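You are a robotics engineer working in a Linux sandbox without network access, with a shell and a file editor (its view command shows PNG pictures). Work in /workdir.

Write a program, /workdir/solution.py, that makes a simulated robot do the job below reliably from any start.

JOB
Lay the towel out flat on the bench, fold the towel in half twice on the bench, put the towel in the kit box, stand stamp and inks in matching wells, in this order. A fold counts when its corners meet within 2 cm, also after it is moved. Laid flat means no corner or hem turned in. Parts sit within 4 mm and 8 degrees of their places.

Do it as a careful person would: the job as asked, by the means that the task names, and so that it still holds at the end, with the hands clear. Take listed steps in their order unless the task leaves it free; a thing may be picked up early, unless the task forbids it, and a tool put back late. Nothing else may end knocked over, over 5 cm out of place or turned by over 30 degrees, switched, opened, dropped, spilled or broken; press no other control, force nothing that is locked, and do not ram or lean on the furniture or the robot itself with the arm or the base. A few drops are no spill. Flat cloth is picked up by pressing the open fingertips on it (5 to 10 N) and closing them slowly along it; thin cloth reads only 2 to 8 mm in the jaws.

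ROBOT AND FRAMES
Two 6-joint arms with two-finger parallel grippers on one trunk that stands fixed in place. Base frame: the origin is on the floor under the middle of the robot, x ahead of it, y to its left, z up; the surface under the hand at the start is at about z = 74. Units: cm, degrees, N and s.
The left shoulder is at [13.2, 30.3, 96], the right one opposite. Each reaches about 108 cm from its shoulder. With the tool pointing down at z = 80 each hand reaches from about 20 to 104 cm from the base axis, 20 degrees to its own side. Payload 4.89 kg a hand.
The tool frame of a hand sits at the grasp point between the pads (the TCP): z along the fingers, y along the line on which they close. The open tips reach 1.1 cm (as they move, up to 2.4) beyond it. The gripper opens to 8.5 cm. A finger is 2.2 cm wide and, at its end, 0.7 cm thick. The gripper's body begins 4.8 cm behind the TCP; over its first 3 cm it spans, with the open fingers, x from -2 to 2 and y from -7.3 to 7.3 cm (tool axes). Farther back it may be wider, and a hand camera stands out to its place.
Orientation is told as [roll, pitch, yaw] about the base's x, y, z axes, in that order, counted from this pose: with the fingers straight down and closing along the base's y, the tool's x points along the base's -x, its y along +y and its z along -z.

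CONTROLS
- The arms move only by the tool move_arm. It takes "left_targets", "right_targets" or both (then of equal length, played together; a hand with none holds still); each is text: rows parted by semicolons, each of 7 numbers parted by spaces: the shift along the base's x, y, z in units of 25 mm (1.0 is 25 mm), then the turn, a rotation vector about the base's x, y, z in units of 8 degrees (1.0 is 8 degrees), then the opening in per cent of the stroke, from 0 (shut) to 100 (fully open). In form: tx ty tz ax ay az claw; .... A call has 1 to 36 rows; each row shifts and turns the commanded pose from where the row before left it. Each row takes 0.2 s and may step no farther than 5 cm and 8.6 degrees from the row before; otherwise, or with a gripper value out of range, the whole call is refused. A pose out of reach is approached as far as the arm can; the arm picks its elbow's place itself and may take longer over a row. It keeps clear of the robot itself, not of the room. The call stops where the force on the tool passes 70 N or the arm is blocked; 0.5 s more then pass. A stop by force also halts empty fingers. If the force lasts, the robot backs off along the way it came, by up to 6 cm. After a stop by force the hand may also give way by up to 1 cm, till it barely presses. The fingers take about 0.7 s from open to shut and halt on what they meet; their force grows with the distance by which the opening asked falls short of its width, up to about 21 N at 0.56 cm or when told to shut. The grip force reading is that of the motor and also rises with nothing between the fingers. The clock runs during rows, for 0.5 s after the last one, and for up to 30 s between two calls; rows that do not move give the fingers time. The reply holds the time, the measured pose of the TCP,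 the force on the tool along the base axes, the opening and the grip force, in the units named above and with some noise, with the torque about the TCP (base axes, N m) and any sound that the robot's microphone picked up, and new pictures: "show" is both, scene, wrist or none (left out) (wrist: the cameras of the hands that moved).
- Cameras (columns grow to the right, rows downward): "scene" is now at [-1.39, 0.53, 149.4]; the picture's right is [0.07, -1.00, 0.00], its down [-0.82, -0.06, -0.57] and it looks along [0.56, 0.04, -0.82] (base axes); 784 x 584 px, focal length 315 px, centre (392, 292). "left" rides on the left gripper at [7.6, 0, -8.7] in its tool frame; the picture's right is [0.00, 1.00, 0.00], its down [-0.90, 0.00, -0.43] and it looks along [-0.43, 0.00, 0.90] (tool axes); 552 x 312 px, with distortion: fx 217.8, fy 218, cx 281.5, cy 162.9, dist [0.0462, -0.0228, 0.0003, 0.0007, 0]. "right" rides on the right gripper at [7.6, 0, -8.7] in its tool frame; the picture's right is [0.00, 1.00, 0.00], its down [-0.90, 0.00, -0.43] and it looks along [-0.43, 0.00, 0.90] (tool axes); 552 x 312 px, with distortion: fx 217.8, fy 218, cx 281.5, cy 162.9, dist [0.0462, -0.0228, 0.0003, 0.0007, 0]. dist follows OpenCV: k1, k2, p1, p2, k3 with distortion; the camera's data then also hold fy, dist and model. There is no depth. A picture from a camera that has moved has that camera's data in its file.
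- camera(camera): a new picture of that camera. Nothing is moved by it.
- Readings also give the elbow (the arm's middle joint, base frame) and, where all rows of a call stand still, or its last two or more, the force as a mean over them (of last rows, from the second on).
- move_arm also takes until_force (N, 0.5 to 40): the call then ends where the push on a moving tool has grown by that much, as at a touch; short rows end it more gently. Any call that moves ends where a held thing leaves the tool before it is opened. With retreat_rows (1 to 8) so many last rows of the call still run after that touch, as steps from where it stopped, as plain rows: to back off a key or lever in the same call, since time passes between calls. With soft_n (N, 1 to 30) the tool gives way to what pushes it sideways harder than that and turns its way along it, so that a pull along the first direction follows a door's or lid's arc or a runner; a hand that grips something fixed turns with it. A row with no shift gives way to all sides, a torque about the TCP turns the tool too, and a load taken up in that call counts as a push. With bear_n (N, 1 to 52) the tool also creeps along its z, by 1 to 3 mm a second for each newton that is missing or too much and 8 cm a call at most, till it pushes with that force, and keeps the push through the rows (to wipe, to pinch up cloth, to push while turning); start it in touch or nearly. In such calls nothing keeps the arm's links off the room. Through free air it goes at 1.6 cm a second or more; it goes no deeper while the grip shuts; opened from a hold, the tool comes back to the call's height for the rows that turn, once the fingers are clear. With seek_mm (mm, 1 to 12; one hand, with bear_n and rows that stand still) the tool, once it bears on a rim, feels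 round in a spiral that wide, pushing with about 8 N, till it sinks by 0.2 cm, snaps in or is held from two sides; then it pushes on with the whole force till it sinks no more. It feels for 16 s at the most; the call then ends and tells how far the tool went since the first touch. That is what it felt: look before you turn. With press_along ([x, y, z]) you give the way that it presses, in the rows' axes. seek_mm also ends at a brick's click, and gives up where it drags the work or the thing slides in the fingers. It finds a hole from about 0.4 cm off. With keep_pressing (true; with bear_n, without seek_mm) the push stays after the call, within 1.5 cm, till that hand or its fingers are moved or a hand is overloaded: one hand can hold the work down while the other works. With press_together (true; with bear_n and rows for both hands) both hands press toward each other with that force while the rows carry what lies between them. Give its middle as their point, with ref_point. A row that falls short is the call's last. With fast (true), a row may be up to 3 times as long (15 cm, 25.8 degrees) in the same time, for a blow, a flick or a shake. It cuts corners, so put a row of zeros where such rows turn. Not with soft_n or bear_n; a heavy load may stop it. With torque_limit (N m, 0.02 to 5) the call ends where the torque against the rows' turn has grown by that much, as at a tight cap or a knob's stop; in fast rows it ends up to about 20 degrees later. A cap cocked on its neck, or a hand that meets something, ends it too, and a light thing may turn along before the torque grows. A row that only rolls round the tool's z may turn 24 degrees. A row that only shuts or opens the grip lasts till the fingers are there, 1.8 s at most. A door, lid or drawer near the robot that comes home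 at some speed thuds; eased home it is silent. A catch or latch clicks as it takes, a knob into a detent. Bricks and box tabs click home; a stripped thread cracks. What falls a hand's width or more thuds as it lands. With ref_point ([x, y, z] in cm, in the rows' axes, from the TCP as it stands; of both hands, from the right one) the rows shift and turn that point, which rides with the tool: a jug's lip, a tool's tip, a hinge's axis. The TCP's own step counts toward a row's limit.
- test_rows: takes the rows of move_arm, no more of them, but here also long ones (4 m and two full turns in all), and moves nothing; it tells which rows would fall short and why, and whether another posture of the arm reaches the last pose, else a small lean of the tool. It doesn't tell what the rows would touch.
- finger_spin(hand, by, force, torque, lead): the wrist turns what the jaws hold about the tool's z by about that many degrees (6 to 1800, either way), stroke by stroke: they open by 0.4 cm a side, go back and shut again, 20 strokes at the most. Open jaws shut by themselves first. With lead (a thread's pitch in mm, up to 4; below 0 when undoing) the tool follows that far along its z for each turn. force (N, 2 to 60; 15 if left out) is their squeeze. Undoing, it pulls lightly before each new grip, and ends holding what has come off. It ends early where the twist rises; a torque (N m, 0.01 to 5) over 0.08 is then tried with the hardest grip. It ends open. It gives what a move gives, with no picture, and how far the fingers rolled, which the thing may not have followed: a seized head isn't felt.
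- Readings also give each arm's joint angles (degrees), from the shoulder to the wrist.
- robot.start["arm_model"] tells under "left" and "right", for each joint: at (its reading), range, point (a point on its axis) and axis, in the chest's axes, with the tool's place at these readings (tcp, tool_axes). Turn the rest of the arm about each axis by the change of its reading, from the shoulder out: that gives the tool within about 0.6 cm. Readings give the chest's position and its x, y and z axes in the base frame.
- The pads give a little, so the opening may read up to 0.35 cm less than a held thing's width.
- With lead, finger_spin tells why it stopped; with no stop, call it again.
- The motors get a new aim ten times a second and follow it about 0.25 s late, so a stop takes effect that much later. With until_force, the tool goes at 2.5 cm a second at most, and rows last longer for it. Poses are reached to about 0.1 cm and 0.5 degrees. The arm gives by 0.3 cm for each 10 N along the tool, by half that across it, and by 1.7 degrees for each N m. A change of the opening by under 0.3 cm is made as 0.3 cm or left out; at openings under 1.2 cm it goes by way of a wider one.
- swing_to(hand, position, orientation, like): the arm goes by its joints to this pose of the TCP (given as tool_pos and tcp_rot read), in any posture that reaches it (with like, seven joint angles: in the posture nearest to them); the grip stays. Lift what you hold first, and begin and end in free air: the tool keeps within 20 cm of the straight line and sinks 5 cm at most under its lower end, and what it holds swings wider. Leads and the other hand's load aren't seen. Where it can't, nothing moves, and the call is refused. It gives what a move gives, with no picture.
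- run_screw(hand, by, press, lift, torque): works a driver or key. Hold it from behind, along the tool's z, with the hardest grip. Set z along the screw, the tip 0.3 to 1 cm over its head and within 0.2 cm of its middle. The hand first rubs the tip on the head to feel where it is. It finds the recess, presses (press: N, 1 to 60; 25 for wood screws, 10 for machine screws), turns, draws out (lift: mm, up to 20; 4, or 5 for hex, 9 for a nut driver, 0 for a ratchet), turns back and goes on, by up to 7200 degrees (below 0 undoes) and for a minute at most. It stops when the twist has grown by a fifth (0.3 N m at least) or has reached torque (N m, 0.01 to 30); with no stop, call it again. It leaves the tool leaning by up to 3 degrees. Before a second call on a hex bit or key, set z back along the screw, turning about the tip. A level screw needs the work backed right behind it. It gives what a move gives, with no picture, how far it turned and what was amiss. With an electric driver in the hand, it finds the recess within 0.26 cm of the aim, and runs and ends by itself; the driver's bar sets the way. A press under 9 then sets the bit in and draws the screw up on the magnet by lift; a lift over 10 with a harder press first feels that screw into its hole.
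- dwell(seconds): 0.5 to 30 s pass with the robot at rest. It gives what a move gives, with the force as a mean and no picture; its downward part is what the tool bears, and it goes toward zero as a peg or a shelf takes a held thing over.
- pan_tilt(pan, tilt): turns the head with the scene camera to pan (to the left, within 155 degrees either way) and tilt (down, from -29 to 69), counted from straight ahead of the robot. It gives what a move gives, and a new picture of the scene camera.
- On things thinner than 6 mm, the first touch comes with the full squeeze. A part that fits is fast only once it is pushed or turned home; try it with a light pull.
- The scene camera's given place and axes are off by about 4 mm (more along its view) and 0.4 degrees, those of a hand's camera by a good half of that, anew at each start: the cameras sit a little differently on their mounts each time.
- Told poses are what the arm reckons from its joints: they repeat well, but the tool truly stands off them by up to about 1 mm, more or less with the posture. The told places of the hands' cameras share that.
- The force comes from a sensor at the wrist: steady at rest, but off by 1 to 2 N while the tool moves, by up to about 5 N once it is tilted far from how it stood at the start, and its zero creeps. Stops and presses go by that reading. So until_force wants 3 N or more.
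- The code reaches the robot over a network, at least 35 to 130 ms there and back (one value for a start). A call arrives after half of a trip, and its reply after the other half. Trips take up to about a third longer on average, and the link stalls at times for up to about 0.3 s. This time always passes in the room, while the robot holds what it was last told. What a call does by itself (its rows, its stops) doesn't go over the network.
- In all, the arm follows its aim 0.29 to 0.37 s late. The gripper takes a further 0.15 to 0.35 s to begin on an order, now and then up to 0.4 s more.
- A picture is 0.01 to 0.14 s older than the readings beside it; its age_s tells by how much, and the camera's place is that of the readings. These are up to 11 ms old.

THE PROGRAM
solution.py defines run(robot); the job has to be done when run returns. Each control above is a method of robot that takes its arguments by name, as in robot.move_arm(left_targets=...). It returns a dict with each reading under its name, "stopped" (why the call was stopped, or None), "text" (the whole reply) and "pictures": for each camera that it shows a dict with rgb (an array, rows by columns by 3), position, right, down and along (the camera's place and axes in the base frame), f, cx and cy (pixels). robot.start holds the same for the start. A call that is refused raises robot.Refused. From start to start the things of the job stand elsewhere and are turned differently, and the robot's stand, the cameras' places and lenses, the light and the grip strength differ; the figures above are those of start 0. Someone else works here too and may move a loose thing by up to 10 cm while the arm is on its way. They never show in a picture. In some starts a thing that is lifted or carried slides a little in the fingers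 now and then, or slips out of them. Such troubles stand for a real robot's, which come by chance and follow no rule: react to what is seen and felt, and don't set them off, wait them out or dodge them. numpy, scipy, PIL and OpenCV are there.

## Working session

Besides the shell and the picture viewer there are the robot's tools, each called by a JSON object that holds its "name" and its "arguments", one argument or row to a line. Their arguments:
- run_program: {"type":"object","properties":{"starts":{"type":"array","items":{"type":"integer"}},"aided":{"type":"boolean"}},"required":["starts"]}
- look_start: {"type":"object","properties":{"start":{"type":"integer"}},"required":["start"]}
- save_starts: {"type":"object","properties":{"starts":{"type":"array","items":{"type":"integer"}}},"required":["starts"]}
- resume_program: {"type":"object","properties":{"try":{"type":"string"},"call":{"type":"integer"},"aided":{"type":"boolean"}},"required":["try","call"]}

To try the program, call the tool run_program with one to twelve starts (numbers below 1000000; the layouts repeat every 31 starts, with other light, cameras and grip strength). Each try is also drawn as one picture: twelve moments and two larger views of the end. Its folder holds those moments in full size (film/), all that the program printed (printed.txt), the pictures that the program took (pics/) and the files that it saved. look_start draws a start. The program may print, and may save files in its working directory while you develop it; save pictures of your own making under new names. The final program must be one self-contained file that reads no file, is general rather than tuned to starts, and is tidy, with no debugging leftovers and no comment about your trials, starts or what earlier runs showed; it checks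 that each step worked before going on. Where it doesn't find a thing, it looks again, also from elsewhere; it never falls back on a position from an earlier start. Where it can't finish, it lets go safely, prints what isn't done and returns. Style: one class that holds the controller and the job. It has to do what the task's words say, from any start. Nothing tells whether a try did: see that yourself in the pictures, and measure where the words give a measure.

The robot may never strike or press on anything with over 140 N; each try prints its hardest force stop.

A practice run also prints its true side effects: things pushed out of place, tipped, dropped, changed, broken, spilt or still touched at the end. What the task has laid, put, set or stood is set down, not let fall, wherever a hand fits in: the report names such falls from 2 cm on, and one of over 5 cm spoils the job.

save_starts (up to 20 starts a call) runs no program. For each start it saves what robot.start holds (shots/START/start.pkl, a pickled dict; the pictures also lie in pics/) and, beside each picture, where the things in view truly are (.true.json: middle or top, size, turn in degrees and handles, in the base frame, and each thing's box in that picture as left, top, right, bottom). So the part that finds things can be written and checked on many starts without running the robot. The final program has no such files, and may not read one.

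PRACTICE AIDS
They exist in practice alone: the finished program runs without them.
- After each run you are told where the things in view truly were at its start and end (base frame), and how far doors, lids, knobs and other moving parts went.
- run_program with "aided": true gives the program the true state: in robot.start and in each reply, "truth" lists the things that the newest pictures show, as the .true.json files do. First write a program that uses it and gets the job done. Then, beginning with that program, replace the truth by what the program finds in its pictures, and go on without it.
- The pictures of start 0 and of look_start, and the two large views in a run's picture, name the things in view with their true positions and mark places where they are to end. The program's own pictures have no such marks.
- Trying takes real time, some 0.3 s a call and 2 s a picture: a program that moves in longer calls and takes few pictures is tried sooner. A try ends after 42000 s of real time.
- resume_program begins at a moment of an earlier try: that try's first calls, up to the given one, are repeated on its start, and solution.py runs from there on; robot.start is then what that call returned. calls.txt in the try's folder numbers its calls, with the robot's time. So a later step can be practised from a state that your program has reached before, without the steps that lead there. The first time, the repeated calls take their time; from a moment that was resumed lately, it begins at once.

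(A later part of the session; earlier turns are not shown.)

```bash
cd /workdir && for n in 0 2 3 4 7 9; do echo "== $n"; grep -E '^>> (FLAT|PLAN|K |ERR|BOXED|GAUGE)' runs/075_start$n/log.txt | cut -c1-230; done
```

```text
== 0
>> FLAT 193 431
>> PLAN [83.9, 2.8, 2.2]>[72,2,-178] c2.9 span 42.6 drop 14.9 [-90][0,0,0,0,0,0][0,0,0,0,-1,-3] [-90][0,0,0,0,0,0][0,0,-1,-1,-1,-3]
>> K f1.pin 202 [[-13.7,-23.5,0.0],[-13.5,23.5,1.1],[14.0,23.7,0.0],[13.7,-23.5,0.6]] | 27.4 27.6 | top 7.3 w 0.29 0.29
>> K f1.hang 204 [[-0.8,-23.6,1.5],[-1.2,23.4,1.4],[-0.1,23.9,1.0],[0.5,-23.5,1.4]] | 1.3 1.3 | top 18.6 w 0.29 0.29
>> K f1.hang 206 [[-0.8,-23.6,1.5],[-1.2,23.3,1.4],[-0.1,23.9,1.0],[0.4,-23.4,1.4]] | 1.2 1.3 | top 18.6 w 0.29 0.29
>> K f1.laid 209 [[-15.3,-23.4,0.8],[-15.1,23.6,1.2],[-15.2,23.9,0.0],[-15.1,-23.6,0.7]] | 0.3 1.2 | top 3.2 w 0.29 0.29
>> K f1.see 214 [[-15.2,-23.4,0.8],[-15.2,23.4,1.2],[-15.3,23.8,0.0],[-15.0,-23.6,0.7]] | 0.3 1.3 | top 1.3 w 8.51 1.8
>> PLAN [79.0, 1.7, -87.5]>[80,2,77] c9.8 span 12.9 drop 21.4 [-90][28,28,28,28,28,28,28,28][0,0,0,0,0,0,-1,-3] [-90][0,0,0,0,0,0,0,0][0,2,1,0,0,0,-1,0]
>> K f2.pin 225 [[19.1,-8.2,0.7],[-19.4,-6.2,1.2],[-19.9,-6.4,0.0],[19.3,-8.0,0.7]] | 0.3 1.3 | top 8.2 w 0.43 0.4
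>> K f2.hang 227 [[0.9,-9.4,2.2],[-1.9,-8.2,2.6],[-0.8,-7.6,1.1],[-0.6,-8.5,1.6]] | 1.9 2.0 3.1 1.1 2.8 1.7 | top 25.5 w 0.43 0.4
>> K f2.hang 229 [[0.2,-9.5,2.2],[-2.5,-8.2,2.6],[-1.8,-7.6,1.1],[-1.3,-8.6,1.6]] | 1.9 1.7 2.9 1.1 2.9 1.5 | top 25.5 w 0.43 0.4
>> K f2.laid 232 [[-19.5,-10.2,0.4],[-20.4,-8.8,1.7],[-20.8,-9.0,0.9],[-20.1,-9.8,0.1]] | 0.8 0.9 2.1 1.3 1.8 1.9 | top 4.0 w 0.4 0.4
>> K bx.see 243 [[-19.7,-10.2,0.4],[-20.5,-8.8,1.8],[-20.9,-9.1,0.9],[-20.3,-9.8,0.0]] | 0.8 1.0 2.2 1.4 1.8 2.1 | top 1.9 w 8.51 8.51
>> GAUGE 253 r 0 0.47/1.7 0.47/2.8 0.42/4.6 0.37/4.4 [[1.3,0.2],[0.6,1.7],[0.1,1.4],[0.7,0.6]] moved [0.1, 0.1, 0.4]
>> PLAN [79.4, 1.7, 80.8]>[55,24,0] c5.0 span 13.4 drop 21.6 [-90][-21,-21,-21,-21,-21,-21,-21,-21,-21,-21,-21][0,0,0,0,0,1,2,2,1,0,0] [90][0,0,0,0,0,0,0,0,0,0,0][0,-2,-1,0,0,0,0,0,0,0,0]
>> ERR 258 a hand has not got hold of the towel
== 2
>> FLAT 98 210
>> PLAN [86.1, -0.7, 0.2]>[72,-3,-165] c2.8 span 42.4 drop 14.8 [-90][0,0,0,0,0,0][0,0,0,0,-1,-3] [-90][0,0,0,0,0,0][0,0,-1,-1,-1,-3]
>> K f1.pin 107 [[13.8,-23.9,0.0],[14.0,23.1,0.0],[-13.8,23.6,0.7],[-13.6,-23.2,0.9]] | 27.5 27.8 | top 7.2 w 0.24 0.24
>> K f1.hang 109 [[-0.2,-23.8,1.1],[0.7,23.2,1.0],[-2.2,23.4,1.8],[-1.6,-22.8,1.3]] | 1.7 3.0 | top 18.4 w 0.24 0.24
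>> K f1.hang 111 [[-0.3,-23.7,1.2],[0.3,23.3,1.1],[-2.3,23.4,1.8],[-2.0,-22.8,1.5]] | 2.0 2.7 | top 18.5 w 0.24 0.24
>> K f1.laid 114 [[-12.1,-24.0,0.0],[-12.0,23.5,0.0],[-15.2,23.4,0.9],[-15.3,-23.2,0.9]] | 3.4 3.4 | top 3.1 w 0.24 0.24
>> K f1.see 119 [[-12.1,-24.0,0.0],[-12.0,23.4,0.0],[-15.3,23.4,0.8],[-15.3,-23.2,0.9]] | 3.4 3.4 | top 1.0 w 8.48 1.84
>> ERR 119 the towel's corners don't meet
== 3
>> FLAT 138 314
>> PLAN [65.3, 27.3, -5.1]>[50,30,-185] c2.5 span 42.2 drop 14.7 [-90][0,0,0,0,0,0][0,0,0,0,-1,-2] [-90][0,0,0,0,0,0][0,0,0,0,-1,-3]
>> K f1.pin 147 [[-13.8,-23.8,0.0],[-13.4,23.5,0.7],[13.7,24.1,0.1],[14.0,-23.1,0.0]] | 27.8 27.2 | top 7.1 w 0.25 0.25
>> K f1.hang 149 [[-0.3,-23.7,0.9],[-1.2,23.2,1.1],[1.1,24.1,1.1],[2.1,-23.0,1.0]] | 2.6 2.5 | top 18.3 w 0.25 0.25
>> K f1.hang 151 [[-0.6,-23.9,0.9],[-1.6,23.1,1.1],[0.9,24.1,1.1],[2.1,-23.0,1.0]] | 2.8 2.7 | top 18.2 w 0.25 0.25
>> K f1.laid 154 [[-15.3,-23.6,0.0],[-15.4,23.3,1.0],[-15.3,23.8,0.0],[-11.0,-23.4,0.0]] | 4.3 1.1 | top 3.1 w 0.25 0.25
>> K f1.see 159 [[-15.4,-23.7,0.0],[-15.4,23.2,1.0],[-15.4,23.7,0.0],[-11.1,-23.5,0.0]] | 4.3 1.1 | top 1.9 w 8.51 1.85
>> PLAN [56.4, 29.0, -95.4]>[51,16,-170] c2.3 span 12.8 drop 21.4 [90][14,14,14,14,14,14,14,14,14][0,0,0,0,0,0,0,1,2] [-90][0,0,0,0,0,0,0,0,0][0,1,1,1,1,2,2,1,3]
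>> K f2.pin 174 [[-21.9,6.2,0.0],[19.4,7.3,0.7],[21.3,6.4,0.2],[-21.8,2.0,0.0]] | 4.2 2.1 | top 7.6 w 0.56 0.25
>> K f2.hang 176 [[-0.3,5.4,0.1],[-0.5,8.0,2.7],[5.6,-2.8,0.1],[-2.0,-6.3,0.0]] | 11.9 12.7 3.7 8.3 10.2 14.7 | top 24.7 w 0.53 0.25
>> K f2.hang 178 [[-3.2,5.0,0.0],[-1.3,8.0,2.7],[-2.3,-2.0,0.0],[-7.8,-5.7,0.0]] | 11.7 10.5 4.5 6.6 7.1 15.5 | top 24.7 w 0.53 0.25
>> K f2.laid 181 [[-22.0,5.8,0.0],[-19.5,9.1,0.0],[-16.5,-1.8,0.6],[-23.6,-4.7,0.0]] | 10.6 11.4 4.2 7.7 9.4 14.4 | top 3.7 w 0.31 0.25
>> K bx.see 190 [[-22.0,5.8,0.0],[-19.6,9.1,0.0],[-16.5,-1.9,0.6],[-23.6,-4.7,0.0]] | 10.6 11.4 4.2 7.7 9.4 14.4 | top 3.6 w 8.51 1.85
>> ERR 190 the towel's corners don't meet
== 4
>> FLAT 64 132
>> PLAN [67.6, 36.6, 5.2]>[51,32,-175] c4.4 span 42.6 drop 14.8 [-90][0,0,0,0,0,0][0,0,0,0,-1,-1] [-90][0,0,0,0,0,0][0,0,0,0,-1,-3]
>> K f1.pin 73 [[-13.8,-24.4,0.0],[-13.5,23.0,0.5],[13.8,23.6,0.0],[13.7,-23.2,0.0]] | 27.5 27.4 | top 7.3 w 0.28 0.24
>> K f1.hang 75 [[-0.5,-24.3,1.0],[-0.9,23.0,1.1],[0.3,23.6,1.1],[0.3,-23.0,1.4]] | 1.6 1.3 | top 18.5 w 0.28 0.24
>> K f1.hang 77 [[-0.6,-24.3,1.1],[-1.0,23.0,1.2],[0.1,23.6,1.2],[0.0,-23.0,1.4]] | 1.5 1.2 | top 18.5 w 0.28 0.24
>> K f1.laid 80 [[-15.2,-24.1,1.7],[-15.3,23.1,0.7],[-15.0,23.7,0.4],[-14.4,-22.7,1.0]] | 1.8 0.8 | top 3.4 w 0.28 0.24
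>> K f1.see 85 [[-15.2,-24.1,1.7],[-15.3,23.1,0.7],[-14.9,23.6,0.4],[-14.4,-22.7,1.0]] | 1.8 0.7 | top 1.8 w 8.52 1.84
>> PLAN [57.6, 32.0, -84.7]>[54,24,-190] c3.2 span 12.8 drop 21.7 [90][-14,-14,-14,-14,-14,-14,-14,-14,-14][0,0,0,0,0,0,0,-1,-3] [90][14,14,14,14,14,14,14,14,14][0,0,0,0,0,-1,-1,-1,-3]
>> K f2.pin 99 [[21.1,-7.3,1.7],[-19.5,-6.4,0.7],[-20.5,-6.1,0.4],[19.8,-6.4,0.9]] | 1.8 1.1 | top 7.8 w 1.08 0.44
>> K f2.hang 101 [[0.2,-7.8,0.9],[-1.5,-7.2,3.1],[0.6,8.8,0.1],[4.6,0.1,1.0]] | 9.1 16.3 2.8 9.6 16.6 9.7 | top 25.4 w 1.0 0.44
>> K f2.hang 103 [[0.2,-7.9,0.9],[-0.7,-6.8,3.1],[-6.8,8.0,0.0],[-1.5,0.1,1.0]] | 8.2 16.3 2.6 9.5 17.4 7.2 | top 25.4 w 1.0 0.44
>> K f2.laid 106 [[-15.4,-8.9,0.0],[-19.2,-8.9,1.0],[-21.8,7.0,2.0],[-16.4,-0.4,0.0]] | 8.5 16.1 3.9 9.4 17.2 9.0 | top 3.4 w 0.24 0.44
>> K bx.see 113 [[-15.5,-8.7,0.0],[-19.1,-8.8,1.0],[-21.8,7.1,2.0],[-16.4,-0.4,0.0]] | 8.4 16.2 3.8 9.5 17.2 9.0 | top 3.3 w 8.52 1.76
>> ERR 113 the towel's corners don't meet
== 7
>> FLAT 212 461
>> PLAN [67.0, 23.4, 0.6]>[48,24,-179] c1.5 span 42.9 drop 14.9 [-90][0,0,0,0,0,0][0,0,0,0,-1,-1] [-90][0,0,0,0,0,0][0,0,0,0,-1,-3]
>> K f1.pin 221 [[13.8,23.5,0.3],[13.5,-23.2,0.8],[-13.6,-23.2,0.0],[-13.3,23.1,1.4]] | 27.1 27.1 | top 7.2 w 0.23 0.23
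>> K f1.hang 223 [[1.4,23.6,1.2],[1.1,-23.2,1.4],[-0.1,-23.3,1.2],[-1.9,22.6,1.5]] | 3.5 1.2 | top 18.5 w 0.23 0.23
>> K f1.hang 225 [[1.5,23.5,1.3],[0.9,-23.2,1.4],[-0.3,-23.3,1.3],[-2.2,22.6,1.6]] | 3.7 1.2 | top 18.6 w 0.23 0.23
>> K f1.laid 228 [[-15.3,23.6,0.0],[-15.0,-23.6,0.0],[-15.1,-23.3,0.3],[-15.0,23.0,1.8]] | 1.9 0.4 | top 3.3 w 0.23 0.2
>> K f1.see 233 [[-15.3,23.6,0.0],[-15.0,-23.7,0.0],[-15.1,-23.4,0.3],[-15.0,22.9,1.8]] | 1.9 0.4 | top 1.9 w 8.5 1.79
>> PLAN [54.8, 24.0, -89.1]>[51,6,-104] c1.8 span 13.0 drop 21.7 [90][7,7,7,7,7,7][0,0,0,0,1,3] [-90][-7,-7,-7,-7,-7,-7][0,1,2,2,1,3]
>> K f2.pin 244 [[20.2,7.1,0.0],[-19.3,8.0,0.0],[-19.1,8.1,0.3],[19.5,6.8,1.8]] | 2.0 0.4 | top 8.0 w 0.51 0.43
>> K f2.hang 246 [[-0.3,7.8,1.7],[-1.1,8.6,2.2],[-2.4,9.2,3.0],[1.6,9.1,2.8]] | 2.6 1.6 1.2 4.0 2.8 2.9 | top 25.5 w 0.51 0.43
>> K f2.hang 248 [[0.1,7.9,1.7],[-1.0,8.4,2.1],[-2.3,8.9,2.9],[2.1,9.1,2.8]] | 2.6 1.6 1.3 4.4 2.9 3.3 | top 25.5 w 0.51 0.43
>> K f2.laid 251 [[-20.0,6.5,1.1],[-19.9,8.7,0.2],[-20.5,9.5,1.1],[-15.3,7.9,0.1]] | 5.0 1.3 2.5 5.5 3.1 4.7 | top 3.3 w 0.31 0.43
>> K bx.see 260 [[-20.1,6.4,1.0],[-19.9,8.7,0.3],[-20.4,9.5,1.1],[-15.3,7.9,0.1]] | 5.1 1.2 2.4 5.5 3.1 4.7 | top 2.2 w 8.5 1.83
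>> GAUGE 269 l 0 1.25/0.3 1.50/0.5 1.28/0.5 1.25/0.5 [[1.3,3.9],[1.2,1.6],[0.7,0.8],[5.9,2.2]] moved [0.1, 0.3, 0.3]
>> PLAN [50.8, 5.7, -107.6]>[43,-16,-180] c0.6 span 13.3 drop 21.8 [90][7,7,7,7,7,7,7,7,7,7][0,0,0,0,0,0,0,0,0,0] [-90][0,0,0,0,0,0,0,0,0,0][0,0,0,0,0,0,0,0,0,0]
>> K bx.pin 275 [[-19.5,5.6,1.3],[-19.4,7.6,0.4],[-18.2,9.3,1.3],[-14.6,7.0,0.2]] | 5.2 2.2 2.2 4.5 3.9 4.9 | top 7.7 w 0.82 0.51
>> K bx.hang 277 [[-2.2,6.3,5.0],[-2.0,7.3,5.0],[-2.2,9.3,7.3],[1.9,7.2,5.2]] | 4.2 3.1 1.0 5.1 3.8 3.9 | top 29.0 w 0.82 0.51
>> K bx.laid 279 [[-22.0,8.3,1.4],[-21.9,7.3,1.1],[-19.6,9.7,1.1],[-22.0,8.3,0.5]] | 0.9 3.3 1.0 2.8 2.8 1.2 | top 3.7 w 0.82 0.51
>> K bx.see 287 [[-22.0,8.1,1.4],[-21.9,7.1,1.1],[-19.6,9.5,1.1],[-22.0,8.1,0.5]] | 0.9 3.3 1.0 2.8 2.8 1.2 | top 2.4 w 8.5 1.79
>> GAUGE none
>> BOXED 287 650
== 9
>> FLAT 180 369
>> PLAN [75.7, 20.7, 0.5]>[58,20,-180] c2.5 span 42.6 drop 14.7 [-90][0,0,0,0,0,0][0,0,0,0,-1,-3] [-90][0,0,0,0,0,0][0,0,0,0,-1,-3]
>> K f1.pin 189 [[14.0,24.1,0.1],[14.1,-22.8,0.0],[-13.7,-23.9,0.0],[-13.6,23.0,0.0]] | 27.6 27.8 | top 7.1 w 0.29 0.23
>> K f1.hang 191 [[2.7,23.9,1.2],[0.2,-22.8,0.8],[0.3,-23.9,1.1],[-2.0,23.0,1.2]] | 4.8 1.1 | top 18.3 w 0.29 0.23
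>> K f1.hang 193 [[1.9,24.0,1.1],[-0.4,-22.9,0.8],[-0.3,-23.9,1.1],[-1.8,23.0,1.2]] | 3.8 1.0 | top 18.4 w 0.29 0.23
>> K f1.laid 196 [[-15.3,24.0,0.0],[-15.6,-22.9,0.0],[-15.5,-23.6,0.2],[-15.3,22.9,0.1]] | 1.1 0.7 | top 3.1 w 0.29 0.23
>> K f1.see 201 [[-15.3,23.9,0.0],[-15.5,-23.0,0.0],[-15.4,-23.7,0.2],[-15.3,22.8,0.1]] | 1.1 0.7 | top 2.3 w 8.53 1.85
>> PLAN [65.5, 19.4, -90.2]>[78,3,-60] c4.0 span 12.8 drop 21.8 [90][-21,-21,-21,-21,-21,-21,-21][0,0,0,0,0,1,-1] [90][7,7,7,7,7,7,7][0,0,0,0,0,1,3]
>> K f2.pin 217 [[18.9,5.3,0.0],[-18.2,6.0,0.2],[-17.6,6.2,0.2],[17.1,6.0,0.1]] | 1.9 0.6 | top 9.8 w 0.39 0.36
>> K f2.hang 219 [[-0.7,6.3,2.6],[-1.8,5.7,3.2],[-1.0,6.6,4.4],[1.9,7.2,5.4]] | 4.0 1.7 1.3 3.1 1.9 4.6 | top 27.6 w 0.39 0.36
>> K f2.hang 221 [[-1.1,6.0,2.6],[-2.0,5.5,3.1],[-1.3,6.2,4.4],[2.0,6.9,5.3]] | 4.2 1.6 1.1 3.5 1.8 4.7 | top 27.6 w 0.39 0.36
>> K f2.laid 224 [[-19.7,7.5,0.1],[-19.7,7.2,0.5],[-18.7,8.1,0.1],[-16.1,8.9,0.0]] | 3.9 1.3 0.5 2.8 1.2 4.0 | top 5.5 w 0.39 0.36
>> K bx.see 233 [[-19.6,7.6,0.1],[-19.6,7.3,0.5],[-18.6,8.1,0.1],[-16.0,8.9,0.0]] | 3.9 1.3 0.5 2.8 1.2 4.0 | top 3.8 w 8.53 1.77
>> GAUGE 242 l 0 0.94/1.0 1.18/0.9 1.04/0.9 0.93/0.8 [[0.5,1.6],[0.6,1.9],[1.5,1.1],[4.0,0.3]] moved [0.0, 0.0, 0.0]
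>> PLAN [78.4, -0.2, -63.0]>[80,-21,0] c0.9 span 13.6 drop 22.9 [-90][-7,-7,-7,-7,-7,-7,-7,-7,-7][0,-2,-1,0,0,0,0,0,0] [90][7,7,7,7,7,7,7,7,7][0,0,0,0,0,0,0,0,0]
>> K bx.pin 248 [[-21.9,6.8,0.1],[-21.7,5.8,0.7],[-19.7,7.2,0.3],[-18.5,8.5,0.0]] | 3.8 2.4 1.2 1.8 2.2 4.2 | top 7.7 w 0.21 0.21
>> K bx.hang 251 [[0.5,-7.9,0.1],[-0.3,-7.7,1.4],[-0.8,3.6,6.1],[1.3,6.9,5.6]] | 15.8 12.2 1.5 3.9 13.0 15.3 | top 30.1 w 0.21 0.21
>> K bx.laid 253 [[-26.7,-8.0,4.5],[-25.3,-8.3,4.8],[-21.9,4.2,0.6],[-21.5,8.1,0.5]] | 17.5 13.7 1.5 3.9 13.8 17.5 | top 5.8 w 0.21 0.21
>> K bx.see 262 [[-26.8,-8.0,4.5],[-25.4,-8.4,4.8],[-22.0,4.2,0.6],[-21.6,8.1,0.5]] | 17.4 13.7 1.5 3.9 13.7 17.5 | top 6.0 w 1.79 8.48
>> ERR 262 the towel's corners don't meet
```

```bash
cd /workdir && cat src/60_fold.py; cat dev/gaps.py; cat dev/x.py
```

```text
    # ------------------------------------------------------------------ folding and boxing
    # Both hands pinch up the ends of a crease and lift it, so that the two halves hang side by
    # side.  Drawn along as they come down, the hems trail out evenly and lie on each other.

    def inspect(self, long, short, tolerance):
        """The outline of the folded towel, which has to be a clean rectangle of this size."""
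        shape = self.find_towel(20 + 0.68 * long)
        if min(max(self.misfit(shape, *size)) for size in permutations((long, short))) > tolerance:
            raise RuntimeError("the towel's corners don't meet")
        return shape

    def crease_of(self, shape, heading, layers):
        """The line to lift an outline by, across the side that runs most nearly along a heading."""
        corners = self.box_round(shape).corners
        sides = np.roll(corners, -1, axis=0) - corners
        sides = (sides - np.roll(sides, 2, axis=0)) / 2
        heading += self.wrap(self.heading(max(sides, key=np.linalg.norm)) - heading, 90)
        length, width = ((sides @ self.toward(heading + turn)).max() for turn in (0, 90))
        return self.crease_at(corners.mean(axis=0), heading, length, width, layers)

    def crease_at(self, centre, heading, length, width, layers):
        """The middle line of a towel that is to be halved, or the leading edge of one in four layers."""
        ahead = length / 2 - EDGE_BITE if layers == 4 else 0.0
        return SimpleNamespace(middle=centre + ahead * self.toward(heading), heading=heading, layers=layers,
                               span=width - 2 * GRIP_INSET, drop=length / 2 + (ahead or -RIDGE_OPENING / 2))

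    def crease_after(self, crease, berth):
        """The next line to lift the towel by, once it is halved onto a berth."""
        sides = crease.drop + RIDGE_OPENING / 2 + 0.3, crease.span + 2 * GRIP_INSET
        centre = berth.end - (crease.drop / 2 - 1) * self.toward(berth.heading)
        if crease.layers == 1:
            return self.crease_at(centre, berth.heading + 90, *sides[::-1], 2)
        return self.crease_at(centre, berth.heading, *sides, 4)

    def halve(self, shape, heading, layers):
        """Fold the towel in half across a heading.  Gives the heading of the crease from the hems.

        For the second fold, the first crease has to be on the right of that heading.
        """
        grasp = self.pinch_ridge if layers == 1 else self.pinch_ruck
        return self.lift_and_lay(self.crease_of(shape, heading, layers), grasp, self.swing_down)

    def box_towel(self, heading, tolerance):
        """Lift the folded towel by its last crease into the bay, and see that it lies inside."""
        self.find_box()
        self.mark_obstacles()
        crease = self.crease_of(self.inspect(PAD_LONG, PAD_SHORT, tolerance), heading, 4)
        self.lift_and_lay(crease, self.pinch_edge, self.draw_down)
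        self.find_box()
        shape = self.inspect(PAD_LONG, PAD_SHORT, tolerance)
        if self.depth_in_bay(shape.outline).min() < -1.0:
            raise RuntimeError("the towel hangs over the wall of the box")

    def berths_in_bay(self):
        """The ways into the bay: over a wall, which keeps the hems trailing, or else straight down."""
        return [SimpleNamespace(end=self.box.bay + BAY_REACH * way, heading=self.heading(way),
                                floor=TRAY_Z, profile=BAY_LANDING[skip:], trouble=6.0 * skip)
                for skip in (0, 1) for way in (-self.box.along, self.box.along)]

    def berths_on_bench(self, crease):
        """Free places to lay a crease within reach of both hands, the handiest first."""
        ends = self.bench.grid.points[::3, ::3, :2].reshape(-1, 2)
        ends = ends[(np.linalg.norm(ends - crease.middle, axis=1) < 45) & (self.elbow_room(ends) > 0)]
        run, berths = LANDING[0][0] * crease.drop, []
        for turn in range(-180, 180, 15):
            way, along = self.toward(crease.heading + turn), self.toward(crease.heading + turn + 90)
            patch = (PATCH * [run + 2, crease.span + 2 * GRIP_INSET] - [run / 2 - 1, 0]) @ [way, along]
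            again = self.crease_after(crease, SimpleNamespace(end=ends, heading=crease.heading + turn)).middle
            margins = [self.elbow_room(ends[:, None] + patch).min(axis=1) - 2.5]
            for hand, arm in self.arms.items():
                own = ends + SIDE[hand] * along[1] * crease.span / 2 * along - arm.base[:2]
                spans = np.linalg.norm([own, own - run * way], axis=2)
                margins += [*0.6 * (100 - spans), *0.6 * (spans - 32),
                            0.5 * (92 - np.linalg.norm(again - arm.base[:2], axis=1))]
            trouble = (np.exp(-0.6 * np.array(margins)).sum(axis=0)
                       + np.linalg.norm(ends - run * way - crease.middle, axis=1) / 300
                       + (self.wrap(turn, 180) / (90 * crease.layers)) ** 2)
            best = trouble.argmin()
            if margins[0][best] > -2:
                berths.append(SimpleNamespace(end=ends[best], heading=crease.heading + turn,
                                              floor=BENCH_Z, profile=LANDING, trouble=trouble[best]))
        return sorted(berths, key=lambda berth: berth.trouble)[:12]

    @staticmethod
    def strain(hold):
        return sum(grip.cost for grip in hold.values())

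    def holds_on(self, crease):
        """The ways for both hands to stand on the ends of a crease, the most upright first."""
        line, holds = np.array([*crease.middle, BENCH_Z + 1.0, crease.heading, 0.0]), []
        for side in (1, -1):
            ways = [[list(self.leanings(hand, SimpleNamespace(offset=side * SIDE[hand] * crease.span / 2,
                                                              turn=turn, pose=None), line))
                     for turn in (-90, 90)] for hand in HANDS]
            holds += [self.cheapest(dict(zip(HANDS, options)), RIDGE_OPENING) for options in product(*ways)]
        return sorted(filter(None, holds), key=self.strain)

    def leanings(self, hand, grip, line):
        """The ways to hold one end of a line (x, y, z, heading, wished tilt) after the grip's last pose.

        The fingers lean along the line, nearly as they pinched it, and tilt round it.
        """
        way = self.toward(line[3])
        along = self.leftward(way)
        if grip.pose is None:
            before = []
            options = [dict(lean=lean, pinched=lean, tilt=0, cost=(lean / 20) ** 2) for lean in range(-35, 36, 7)]
        else:
            before = [grip.pose]
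            options = [dict(lean=grip.pinched + bend, tilt=tilt,
                            cost=(bend / 12) ** 2 + ((tilt - line[4]) / 45) ** 2 + ((tilt - grip.tilt) / 70) ** 2)
                       for bend, tilt in product((0, -9, 9, -18, 18), grip.tilt + np.arange(-30, 31, 10))]
        for option in options:
            upright = self.at(line[:2] + grip.offset * along, line[2], line[3] + grip.turn, option["lean"] * along)
            tilting = self.turn_of(self.at(line, 0.0, 0.0, -option["tilt"] * way))
            pose = self.unwound(hand, self.pose_of(upright[:3], tilting * self.turn_of(upright)))
            if self.manageable(hand, pose, *before):
                yield self.changed(grip, pose=pose, **option)

    def flight(self, crease, berth, turn):
        """The lines by which a crease rises, turns by this much on its way, and lands on a berth."""
        way, heading = self.toward(berth.heading), crease.heading + turn
        sense = np.sign(way @ self.toward(heading))
        landing = [[*berth.end - (back * crease.drop + more_back) * way,
                    berth.floor + up * crease.drop + more_up, heading, sense * tilt]
                   for back, more_back, up, more_up, tilt in berth.profile]
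        count = int(max(abs(turn) / 22, self.gap(crease.middle, landing[0]) / 14)) + 1
        lines = np.linspace([*crease.middle, 0.0, crease.heading, 0.0], landing[0], 4 * count + 1)
        under = lines[:, :2] + np.multiply.outer(np.linspace(-0.5, 0.5, 7) * crease.span, self.toward(lines[:, 3] + 90).T)
        lines[:, 2] = ndimage.maximum_filter1d(self.ground(under, 3.5).max(axis=0), 7) + crease.drop + 2
        return np.vstack([lines[::4], landing])

    def plan_lift(self, crease, budget=60.0, look_ahead=True):
        """The way to lift and lay a crease that is easiest, counting the lift to follow; or None."""
        best, firsts = None, self.holds_on(crease)
        for berth in self.berths_in_bay() if crease.layers == 4 else self.berths_on_bench(crease):
            plan = self.plan_flight(crease, berth, firsts, budget)
            if plan and look_ahead and crease.layers < 4:
                sequel = self.plan_lift(self.crease_after(crease, berth), min(budget - plan.cost, 25.0), False)
                plan.cost += sequel.cost if sequel else 25.0
            if plan and plan.cost < budget:
                best, budget = plan, 0.9 * plan.cost - 0.3
        return best

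    def plan_flight(self, crease, berth, firsts, budget):
        """The easiest series of holds that takes a crease to a berth; or None.

        The towel is not turned over once it is in four layers: that would shift them.
        """
        best = None
        turns = self.wrap(berth.heading - crease.heading + np.array([0] if crease.layers == 4 else [0, 180]))
        for turn, first in product(sorted(turns[abs(turns) < 150], key=abs), firsts):
            holds, lines = [first], self.flight(crease, berth, turn)
            cost = berth.trouble + 2 * self.strain(first) + (turn / 120) ** 2
            cost += 2.0 * (lines[:, 2].max() > TRAY_Z + STAMP_HEIGHT + crease.drop)
            while cost < budget and len(holds) <= len(lines):
                holds.append(self.cheapest({hand: list(self.leanings(hand, grip, lines[len(holds) - 1]))
                                            for hand, grip in holds[-1].items()}, 1.0))
                cost += self.strain(holds[-1]) / 3 if holds[-1] else np.inf
            if cost < budget:
                sense = np.sign(self.toward(berth.heading - crease.heading - turn)[0])
                best, budget = SimpleNamespace(cost=cost, holds=holds, berth=berth, sense=sense), cost - 0.3
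        return best

    def lift_and_lay(self, crease, grasp, land):
        """Pinch up a crease and lay it on a berth.  Gives the heading in which it was laid."""
        plan = self.plan_lift(crease)
        if plan is None:
            raise RuntimeError("the two hands can't carry the towel from where it lies")
        way = self.toward(crease.heading)
        paths = {hand: np.array([hold[hand].pose for hold in plan.holds]) for hand in HANDS}
        stands = {hand: self.shifted(path[0], -plan.sense * CREASE_BIAS[crease.layers] * way)
                  for hand, path in paths.items()}
        self.travel({hand: self.aside(hand, stand) for hand, stand in stands.items()}, opening=RIDGE_OPENING)
        self.go({hand: [self.shifted(stand, z=BENCH_Z + 7)] for hand, stand in stands.items()})
        grasp(stands, way)
        self.go({hand: [self.shifted(self.pose(hand), z=BENCH_Z + 6)] for hand in HANDS}, step=1.0)
        if min(map(self.width, HANDS)) < FIRM:
            raise RuntimeError("a hand has not got hold of the towel")
        stretch = TAUTNESS / 2 * (paths["left"] - paths["right"]) * [1, 1, 0, 0, 0, 0]
        paths = {hand: path + SIDE[hand] * stretch for hand, path in paths.items()}
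        count = len(plan.berth.profile)
        self.carry({hand: path[1:-count] for hand, path in paths.items()}, step=2.0, ease=6)
        land({hand: path[-count:] for hand, path in paths.items()})
        self.release_ridge()
        self.towel_near = plan.berth.end - (crease.drop / 2 - 1) * self.toward(plan.berth.heading)
        return plan.berth.heading

    def swing_down(self, paths):
        """Swing the hems back as they come down: landing upright, the lowest would turn under."""
        swings = {hand: [high + (low - high) * [ahead, ahead, down, ahead, ahead, ahead] for ahead, down in SWING]
                  for hand, (high, low, _) in paths.items()}
        self.carry({hand: [paths[hand][0], swing[0]] for hand, swing in swings.items()}, step=1.6, ease=5)
        self.play({hand: self.pose(hand) + swing[1:] - swing[0] for hand, swing in swings.items()},
                  [1] * (len(SWING) - 1), fast=True)
        self.draw_down({hand: path[-1:] for hand, path in paths.items()})

    def draw_down(self, paths):
        self.carry(paths, step=1.6, ease=3)

    def aside(self, hand, pose):
        """A pose above this one, and well away from the other hand."""
        return self.at(pose[:2] + 12 * self.unit(self.parked(hand)[:2] - self.parked(OTHER[hand])[:2]),
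                       BENCH_Z + 13, pose[3], pose[4:6] / 2)

    def pinch_ridge(self, poses, way, opening=RIDGE_OPENING):
        """Press the open fingertips on the cloth and gather it up between them."""
        self.go({hand: [self.shifted(pose, z=BENCH_Z + 2.5)] for hand, pose in poses.items()}, opening=opening)
        self.settle(poses)
        self.stroke(dict.fromkeys(poses, 0 * way), 0.0, RIDGE_FORCE, (4, 9, 3))

    def pinch_edge(self, poses, way):
        """Shut both hands on the standing crease of the folded towel."""
        self.go({hand: [self.shifted(pose, z=BENCH_Z + LIP_GRIP)] for hand, pose in poses.items()}, step=2.0)
        self.set_jaws(HANDS, 0.0)

    def pinch_ruck(self, poses, way):
        """Pinch up both layers of a halved towel.

        At the hems a pinch would take the upper layer only.  So the folded side is lifted first,
        which raises a ruck in both, and the other hand shuts on that.
        """
        first, second = sorted(HANDS, key=lambda hand: poses[hand][:2] @ self.leftward(way))
        self.opening[second] = 8.0
        for more in (0.0, 0.7, 1.2):
            self.pinch_ridge({first: self.shifted(poses[first], -more * self.leftward(way))}, way,
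                             RIDGE_OPENING + more)
            pinched = self.width(first)
            self.go({first: [self.raised(self.pose(first), RUCK_LIFT)], second: [self.pose(second)]}, step=1.0)
            if self.width(first) > max(FOURFOLD[0], 0.6 * pinched):
                break
        for height in RUCK_GRIPS:
            self.go({second: [self.shifted(poses[second], z=BENCH_Z + height)]}, step=2.0, opening=8.0)
            self.set_jaws([second], 0.0)
            if FOURFOLD[0] < self.width(second) < FOURFOLD[1]:
                break

    def release_ridge(self):
        """Open both hands, draw them back along the fingers, and part them."""
        self.set_jaws(HANDS, 1.8)
        poses = {hand: self.pose(hand) for hand in HANDS}
        self.move({hand: [pose - [*5.5 * self.fingers_of(pose), 0, 0, 0], self.aside(hand, pose)]
                   for hand, pose in poses.items()}, step=2.5)


Dev.phase=''; PICS=True
def K_(j,tag):
    j.picture('scene')
    if 'towel' not in j.truth: return
    K=np.array(j.truth['towel']['own_corners']); l,r=j.pose('left')[:2],j.pose('right')[:2]; fr=j.toward(j.plan.berth.heading); m=j.plan.berth.end
    if j.holding(): m=(l+r)/2; n=j.leftward(j.unit(l-r)); e={h:j.plan.holds[-1][h].pose[:2] for h in HANDS}; fr=n*np.sign(j.leftward(e['left']-e['right'])@fr)
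    A=np.array([[*fr,0],[*j.leftward(fr),0],[0,0,1]]); d=lambda a,b:round(float(np.linalg.norm((K[a]-K[b]))),1)
    log('>> K',j.phase+'.'+tag,j.n,str(r1((K-[*m,74.1])@A.T)).replace(' ',''),'|',d(0,3),d(1,2),*([d(0,1),d(2,3),d(0,2),d(1,3)] if d(0,1)<30 else []),'| top',round(j.truth['towel']['top_z']-74,1),'w',*[j.width(h) for h in HANDS])
def after(name,g):
    f=getattr(Dev,name)
    def wrapper(self,*a,**k):
        if name=='plan_lift': t=time.time()
        try: r=f(self,*a,**k)
        except RuntimeError:
            if self.phase and name in('carry',): K_(self,'fail')
            raise
        if self.phase: g(self,r,*a)
        return r
    setattr(Dev,name,wrapper)
I_=lambda v:str(np.round(v).astype(int).tolist()).replace(' ','')
def _plan(j,p,c,*b):
    if b or not p: return
    j.plan=p; j.leg=0; H=p.holds
    log('>> PLAN %s>%s c%.1f span %.1f drop %.1f'%(r1([*c.middle,c.heading]),I_([*p.berth.end,p.berth.heading]),p.cost,c.span,c.drop),*[I_([H[0][h].turn])+I_([x[h].lean for x in H])+I_([x[h].tilt/10 for x in H]) for h in HANDS])
after('plan_lift',_plan)
_carry=Dev.carry
def _c2(j,*a,**k):
    if j.phase and j.leg==0: j.leg=1; K_(j,'pin'); j.phase=='bx' and PICS and [j.picture(h) for h in HANDS]
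    return _carry(j,*a,**k)
Dev.carry=_c2
after('carry',lambda j,*a:K_(j,'hang' if j.pose('left')[2]>80 else 'laid'))
def _seen(j,r,*a):
    if hasattr(j,'plan'): K_(j,'see')
after('find_towel',_seen)
def folds(j,shape):
    j.call('pan_tilt',pan=j.heading(j.site.centre+j.box.centre),tilt=48.)
    j.phase='f1'; h=j.halve(shape,j.site.angle,1); shape=j.inspect(TOWEL_LONG,PAD_SHORT,5)
    j.phase='f2'; h=j.halve(shape,h+90,2)
    j.phase='bx'; j.box_towel(h,5); log('>> BOXED',j.n,round(j.state['time']))
_sj=Dev.set_jaws
def _sj2(j,hands,o):
    if j.phase and PICS and o==0: [j.picture(h) for h in hands]
    _sj(j,hands,o)
    if j.phase=='bx' and PICS and o==0: [j.picture(h) for h in hands]
Dev.set_jaws=_sj2
_rr=Dev.release_ridge
def _rr2(j,*a):
    if j.phase=='bx' and PICS: j.picture('right')
    _rr(j,*a)
Dev.release_ridge=_rr2
def gauge(j,shape):
    ph,j.phase=j.phase,''
    K=np.array(j.truth['towel']['own_corners']); C=j.box_round(shape).corners; i=np.linalg.norm(C-K[:,:2].mean(0),axis=1).argmin(); c=C[i]
    u,v=sorted([C[i-1]-c,C[i-3]-c],key=np.linalg.norm); u,v=j.unit(v),j.unit(u)
    pts=[c+a*u+b*v for a,b in((6,4),(2.4,2),(1.4,1),(.9,.5))]
    opts=[(s.cost+np.hypot(*s.pose[4:6])+j.gap(c,j.arms[h].base)/50,h,s) for h in HANDS for s in j.pressings(h,[pts[-1],pts[-1]+5*u])]
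    if not opts: log('>> GAUGE none'); j.phase=ph; return
    _,h,s=min(opts,key=lambda o:o[0]); o=[]; fl=float(j.ground(shape.centre,1))-74
    for k,p in enumerate(pts):
        P=j.raised(j.shifted(s.pose,p-pts[-1]),fl)
        if k==0: j.travel({h:j.raised(P,3)},opening=0.)
        else: j.move({h:[j.raised(j.pose(h),2.5),j.raised(P,3)]})
        j.play({h:[j.pose(h)]},[18],bear_n=3,press_along=[0,0,-1]); o.append('%.2f/%.1f'%(j.pose(h)[2]-P[2],j.state[h+'_force'][2]))
    j.lift([h],8); K2=np.array(j.truth['towel']['own_corners'])
    log('>> GAUGE',j.n,h[0],round(np.hypot(*s.pose[4:6])),*o,str(r1((K[:,:2]-c)@np.array([u,v]).T)).replace(' ',''),'moved',r1(abs(K2-K).max(0))); j.phase=ph
_insp=Dev.inspect
def _insp2(j,a,b,t):
    s=_insp(j,a,b,t)
    if a==PAD_LONG and GAUGE: gauge(j,s)
    return s
Dev.inspect=_insp2; GAUGE=True
PICS=False
@guarded
def run(j):
    j.survey(); log('>> @site',j.site.centre,j.site.angle)
    j.phase=''; shape=j.lay_flat(); log('>> FLAT',j.n,'%d'%j.state['time'])
    try: folds(j,shape)
    except RuntimeError as e:
        log('>> ERR',j.n,str(e)[:100]); j.phase=''; j.put_down()
class Late(Exception): pass
_ft=Dev.find_towel
def _limited(self,*a):
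    if self.state['time']>(760 if self.phase else 520): raise Late()
    return _ft(self,*a)
Dev.find_towel=_limited
Dev.limit=800
Dev.smooth_out=lambda j,s,t:KitJob.smooth_out(j,s,t if j.state['time']<400 else 1.5)
```

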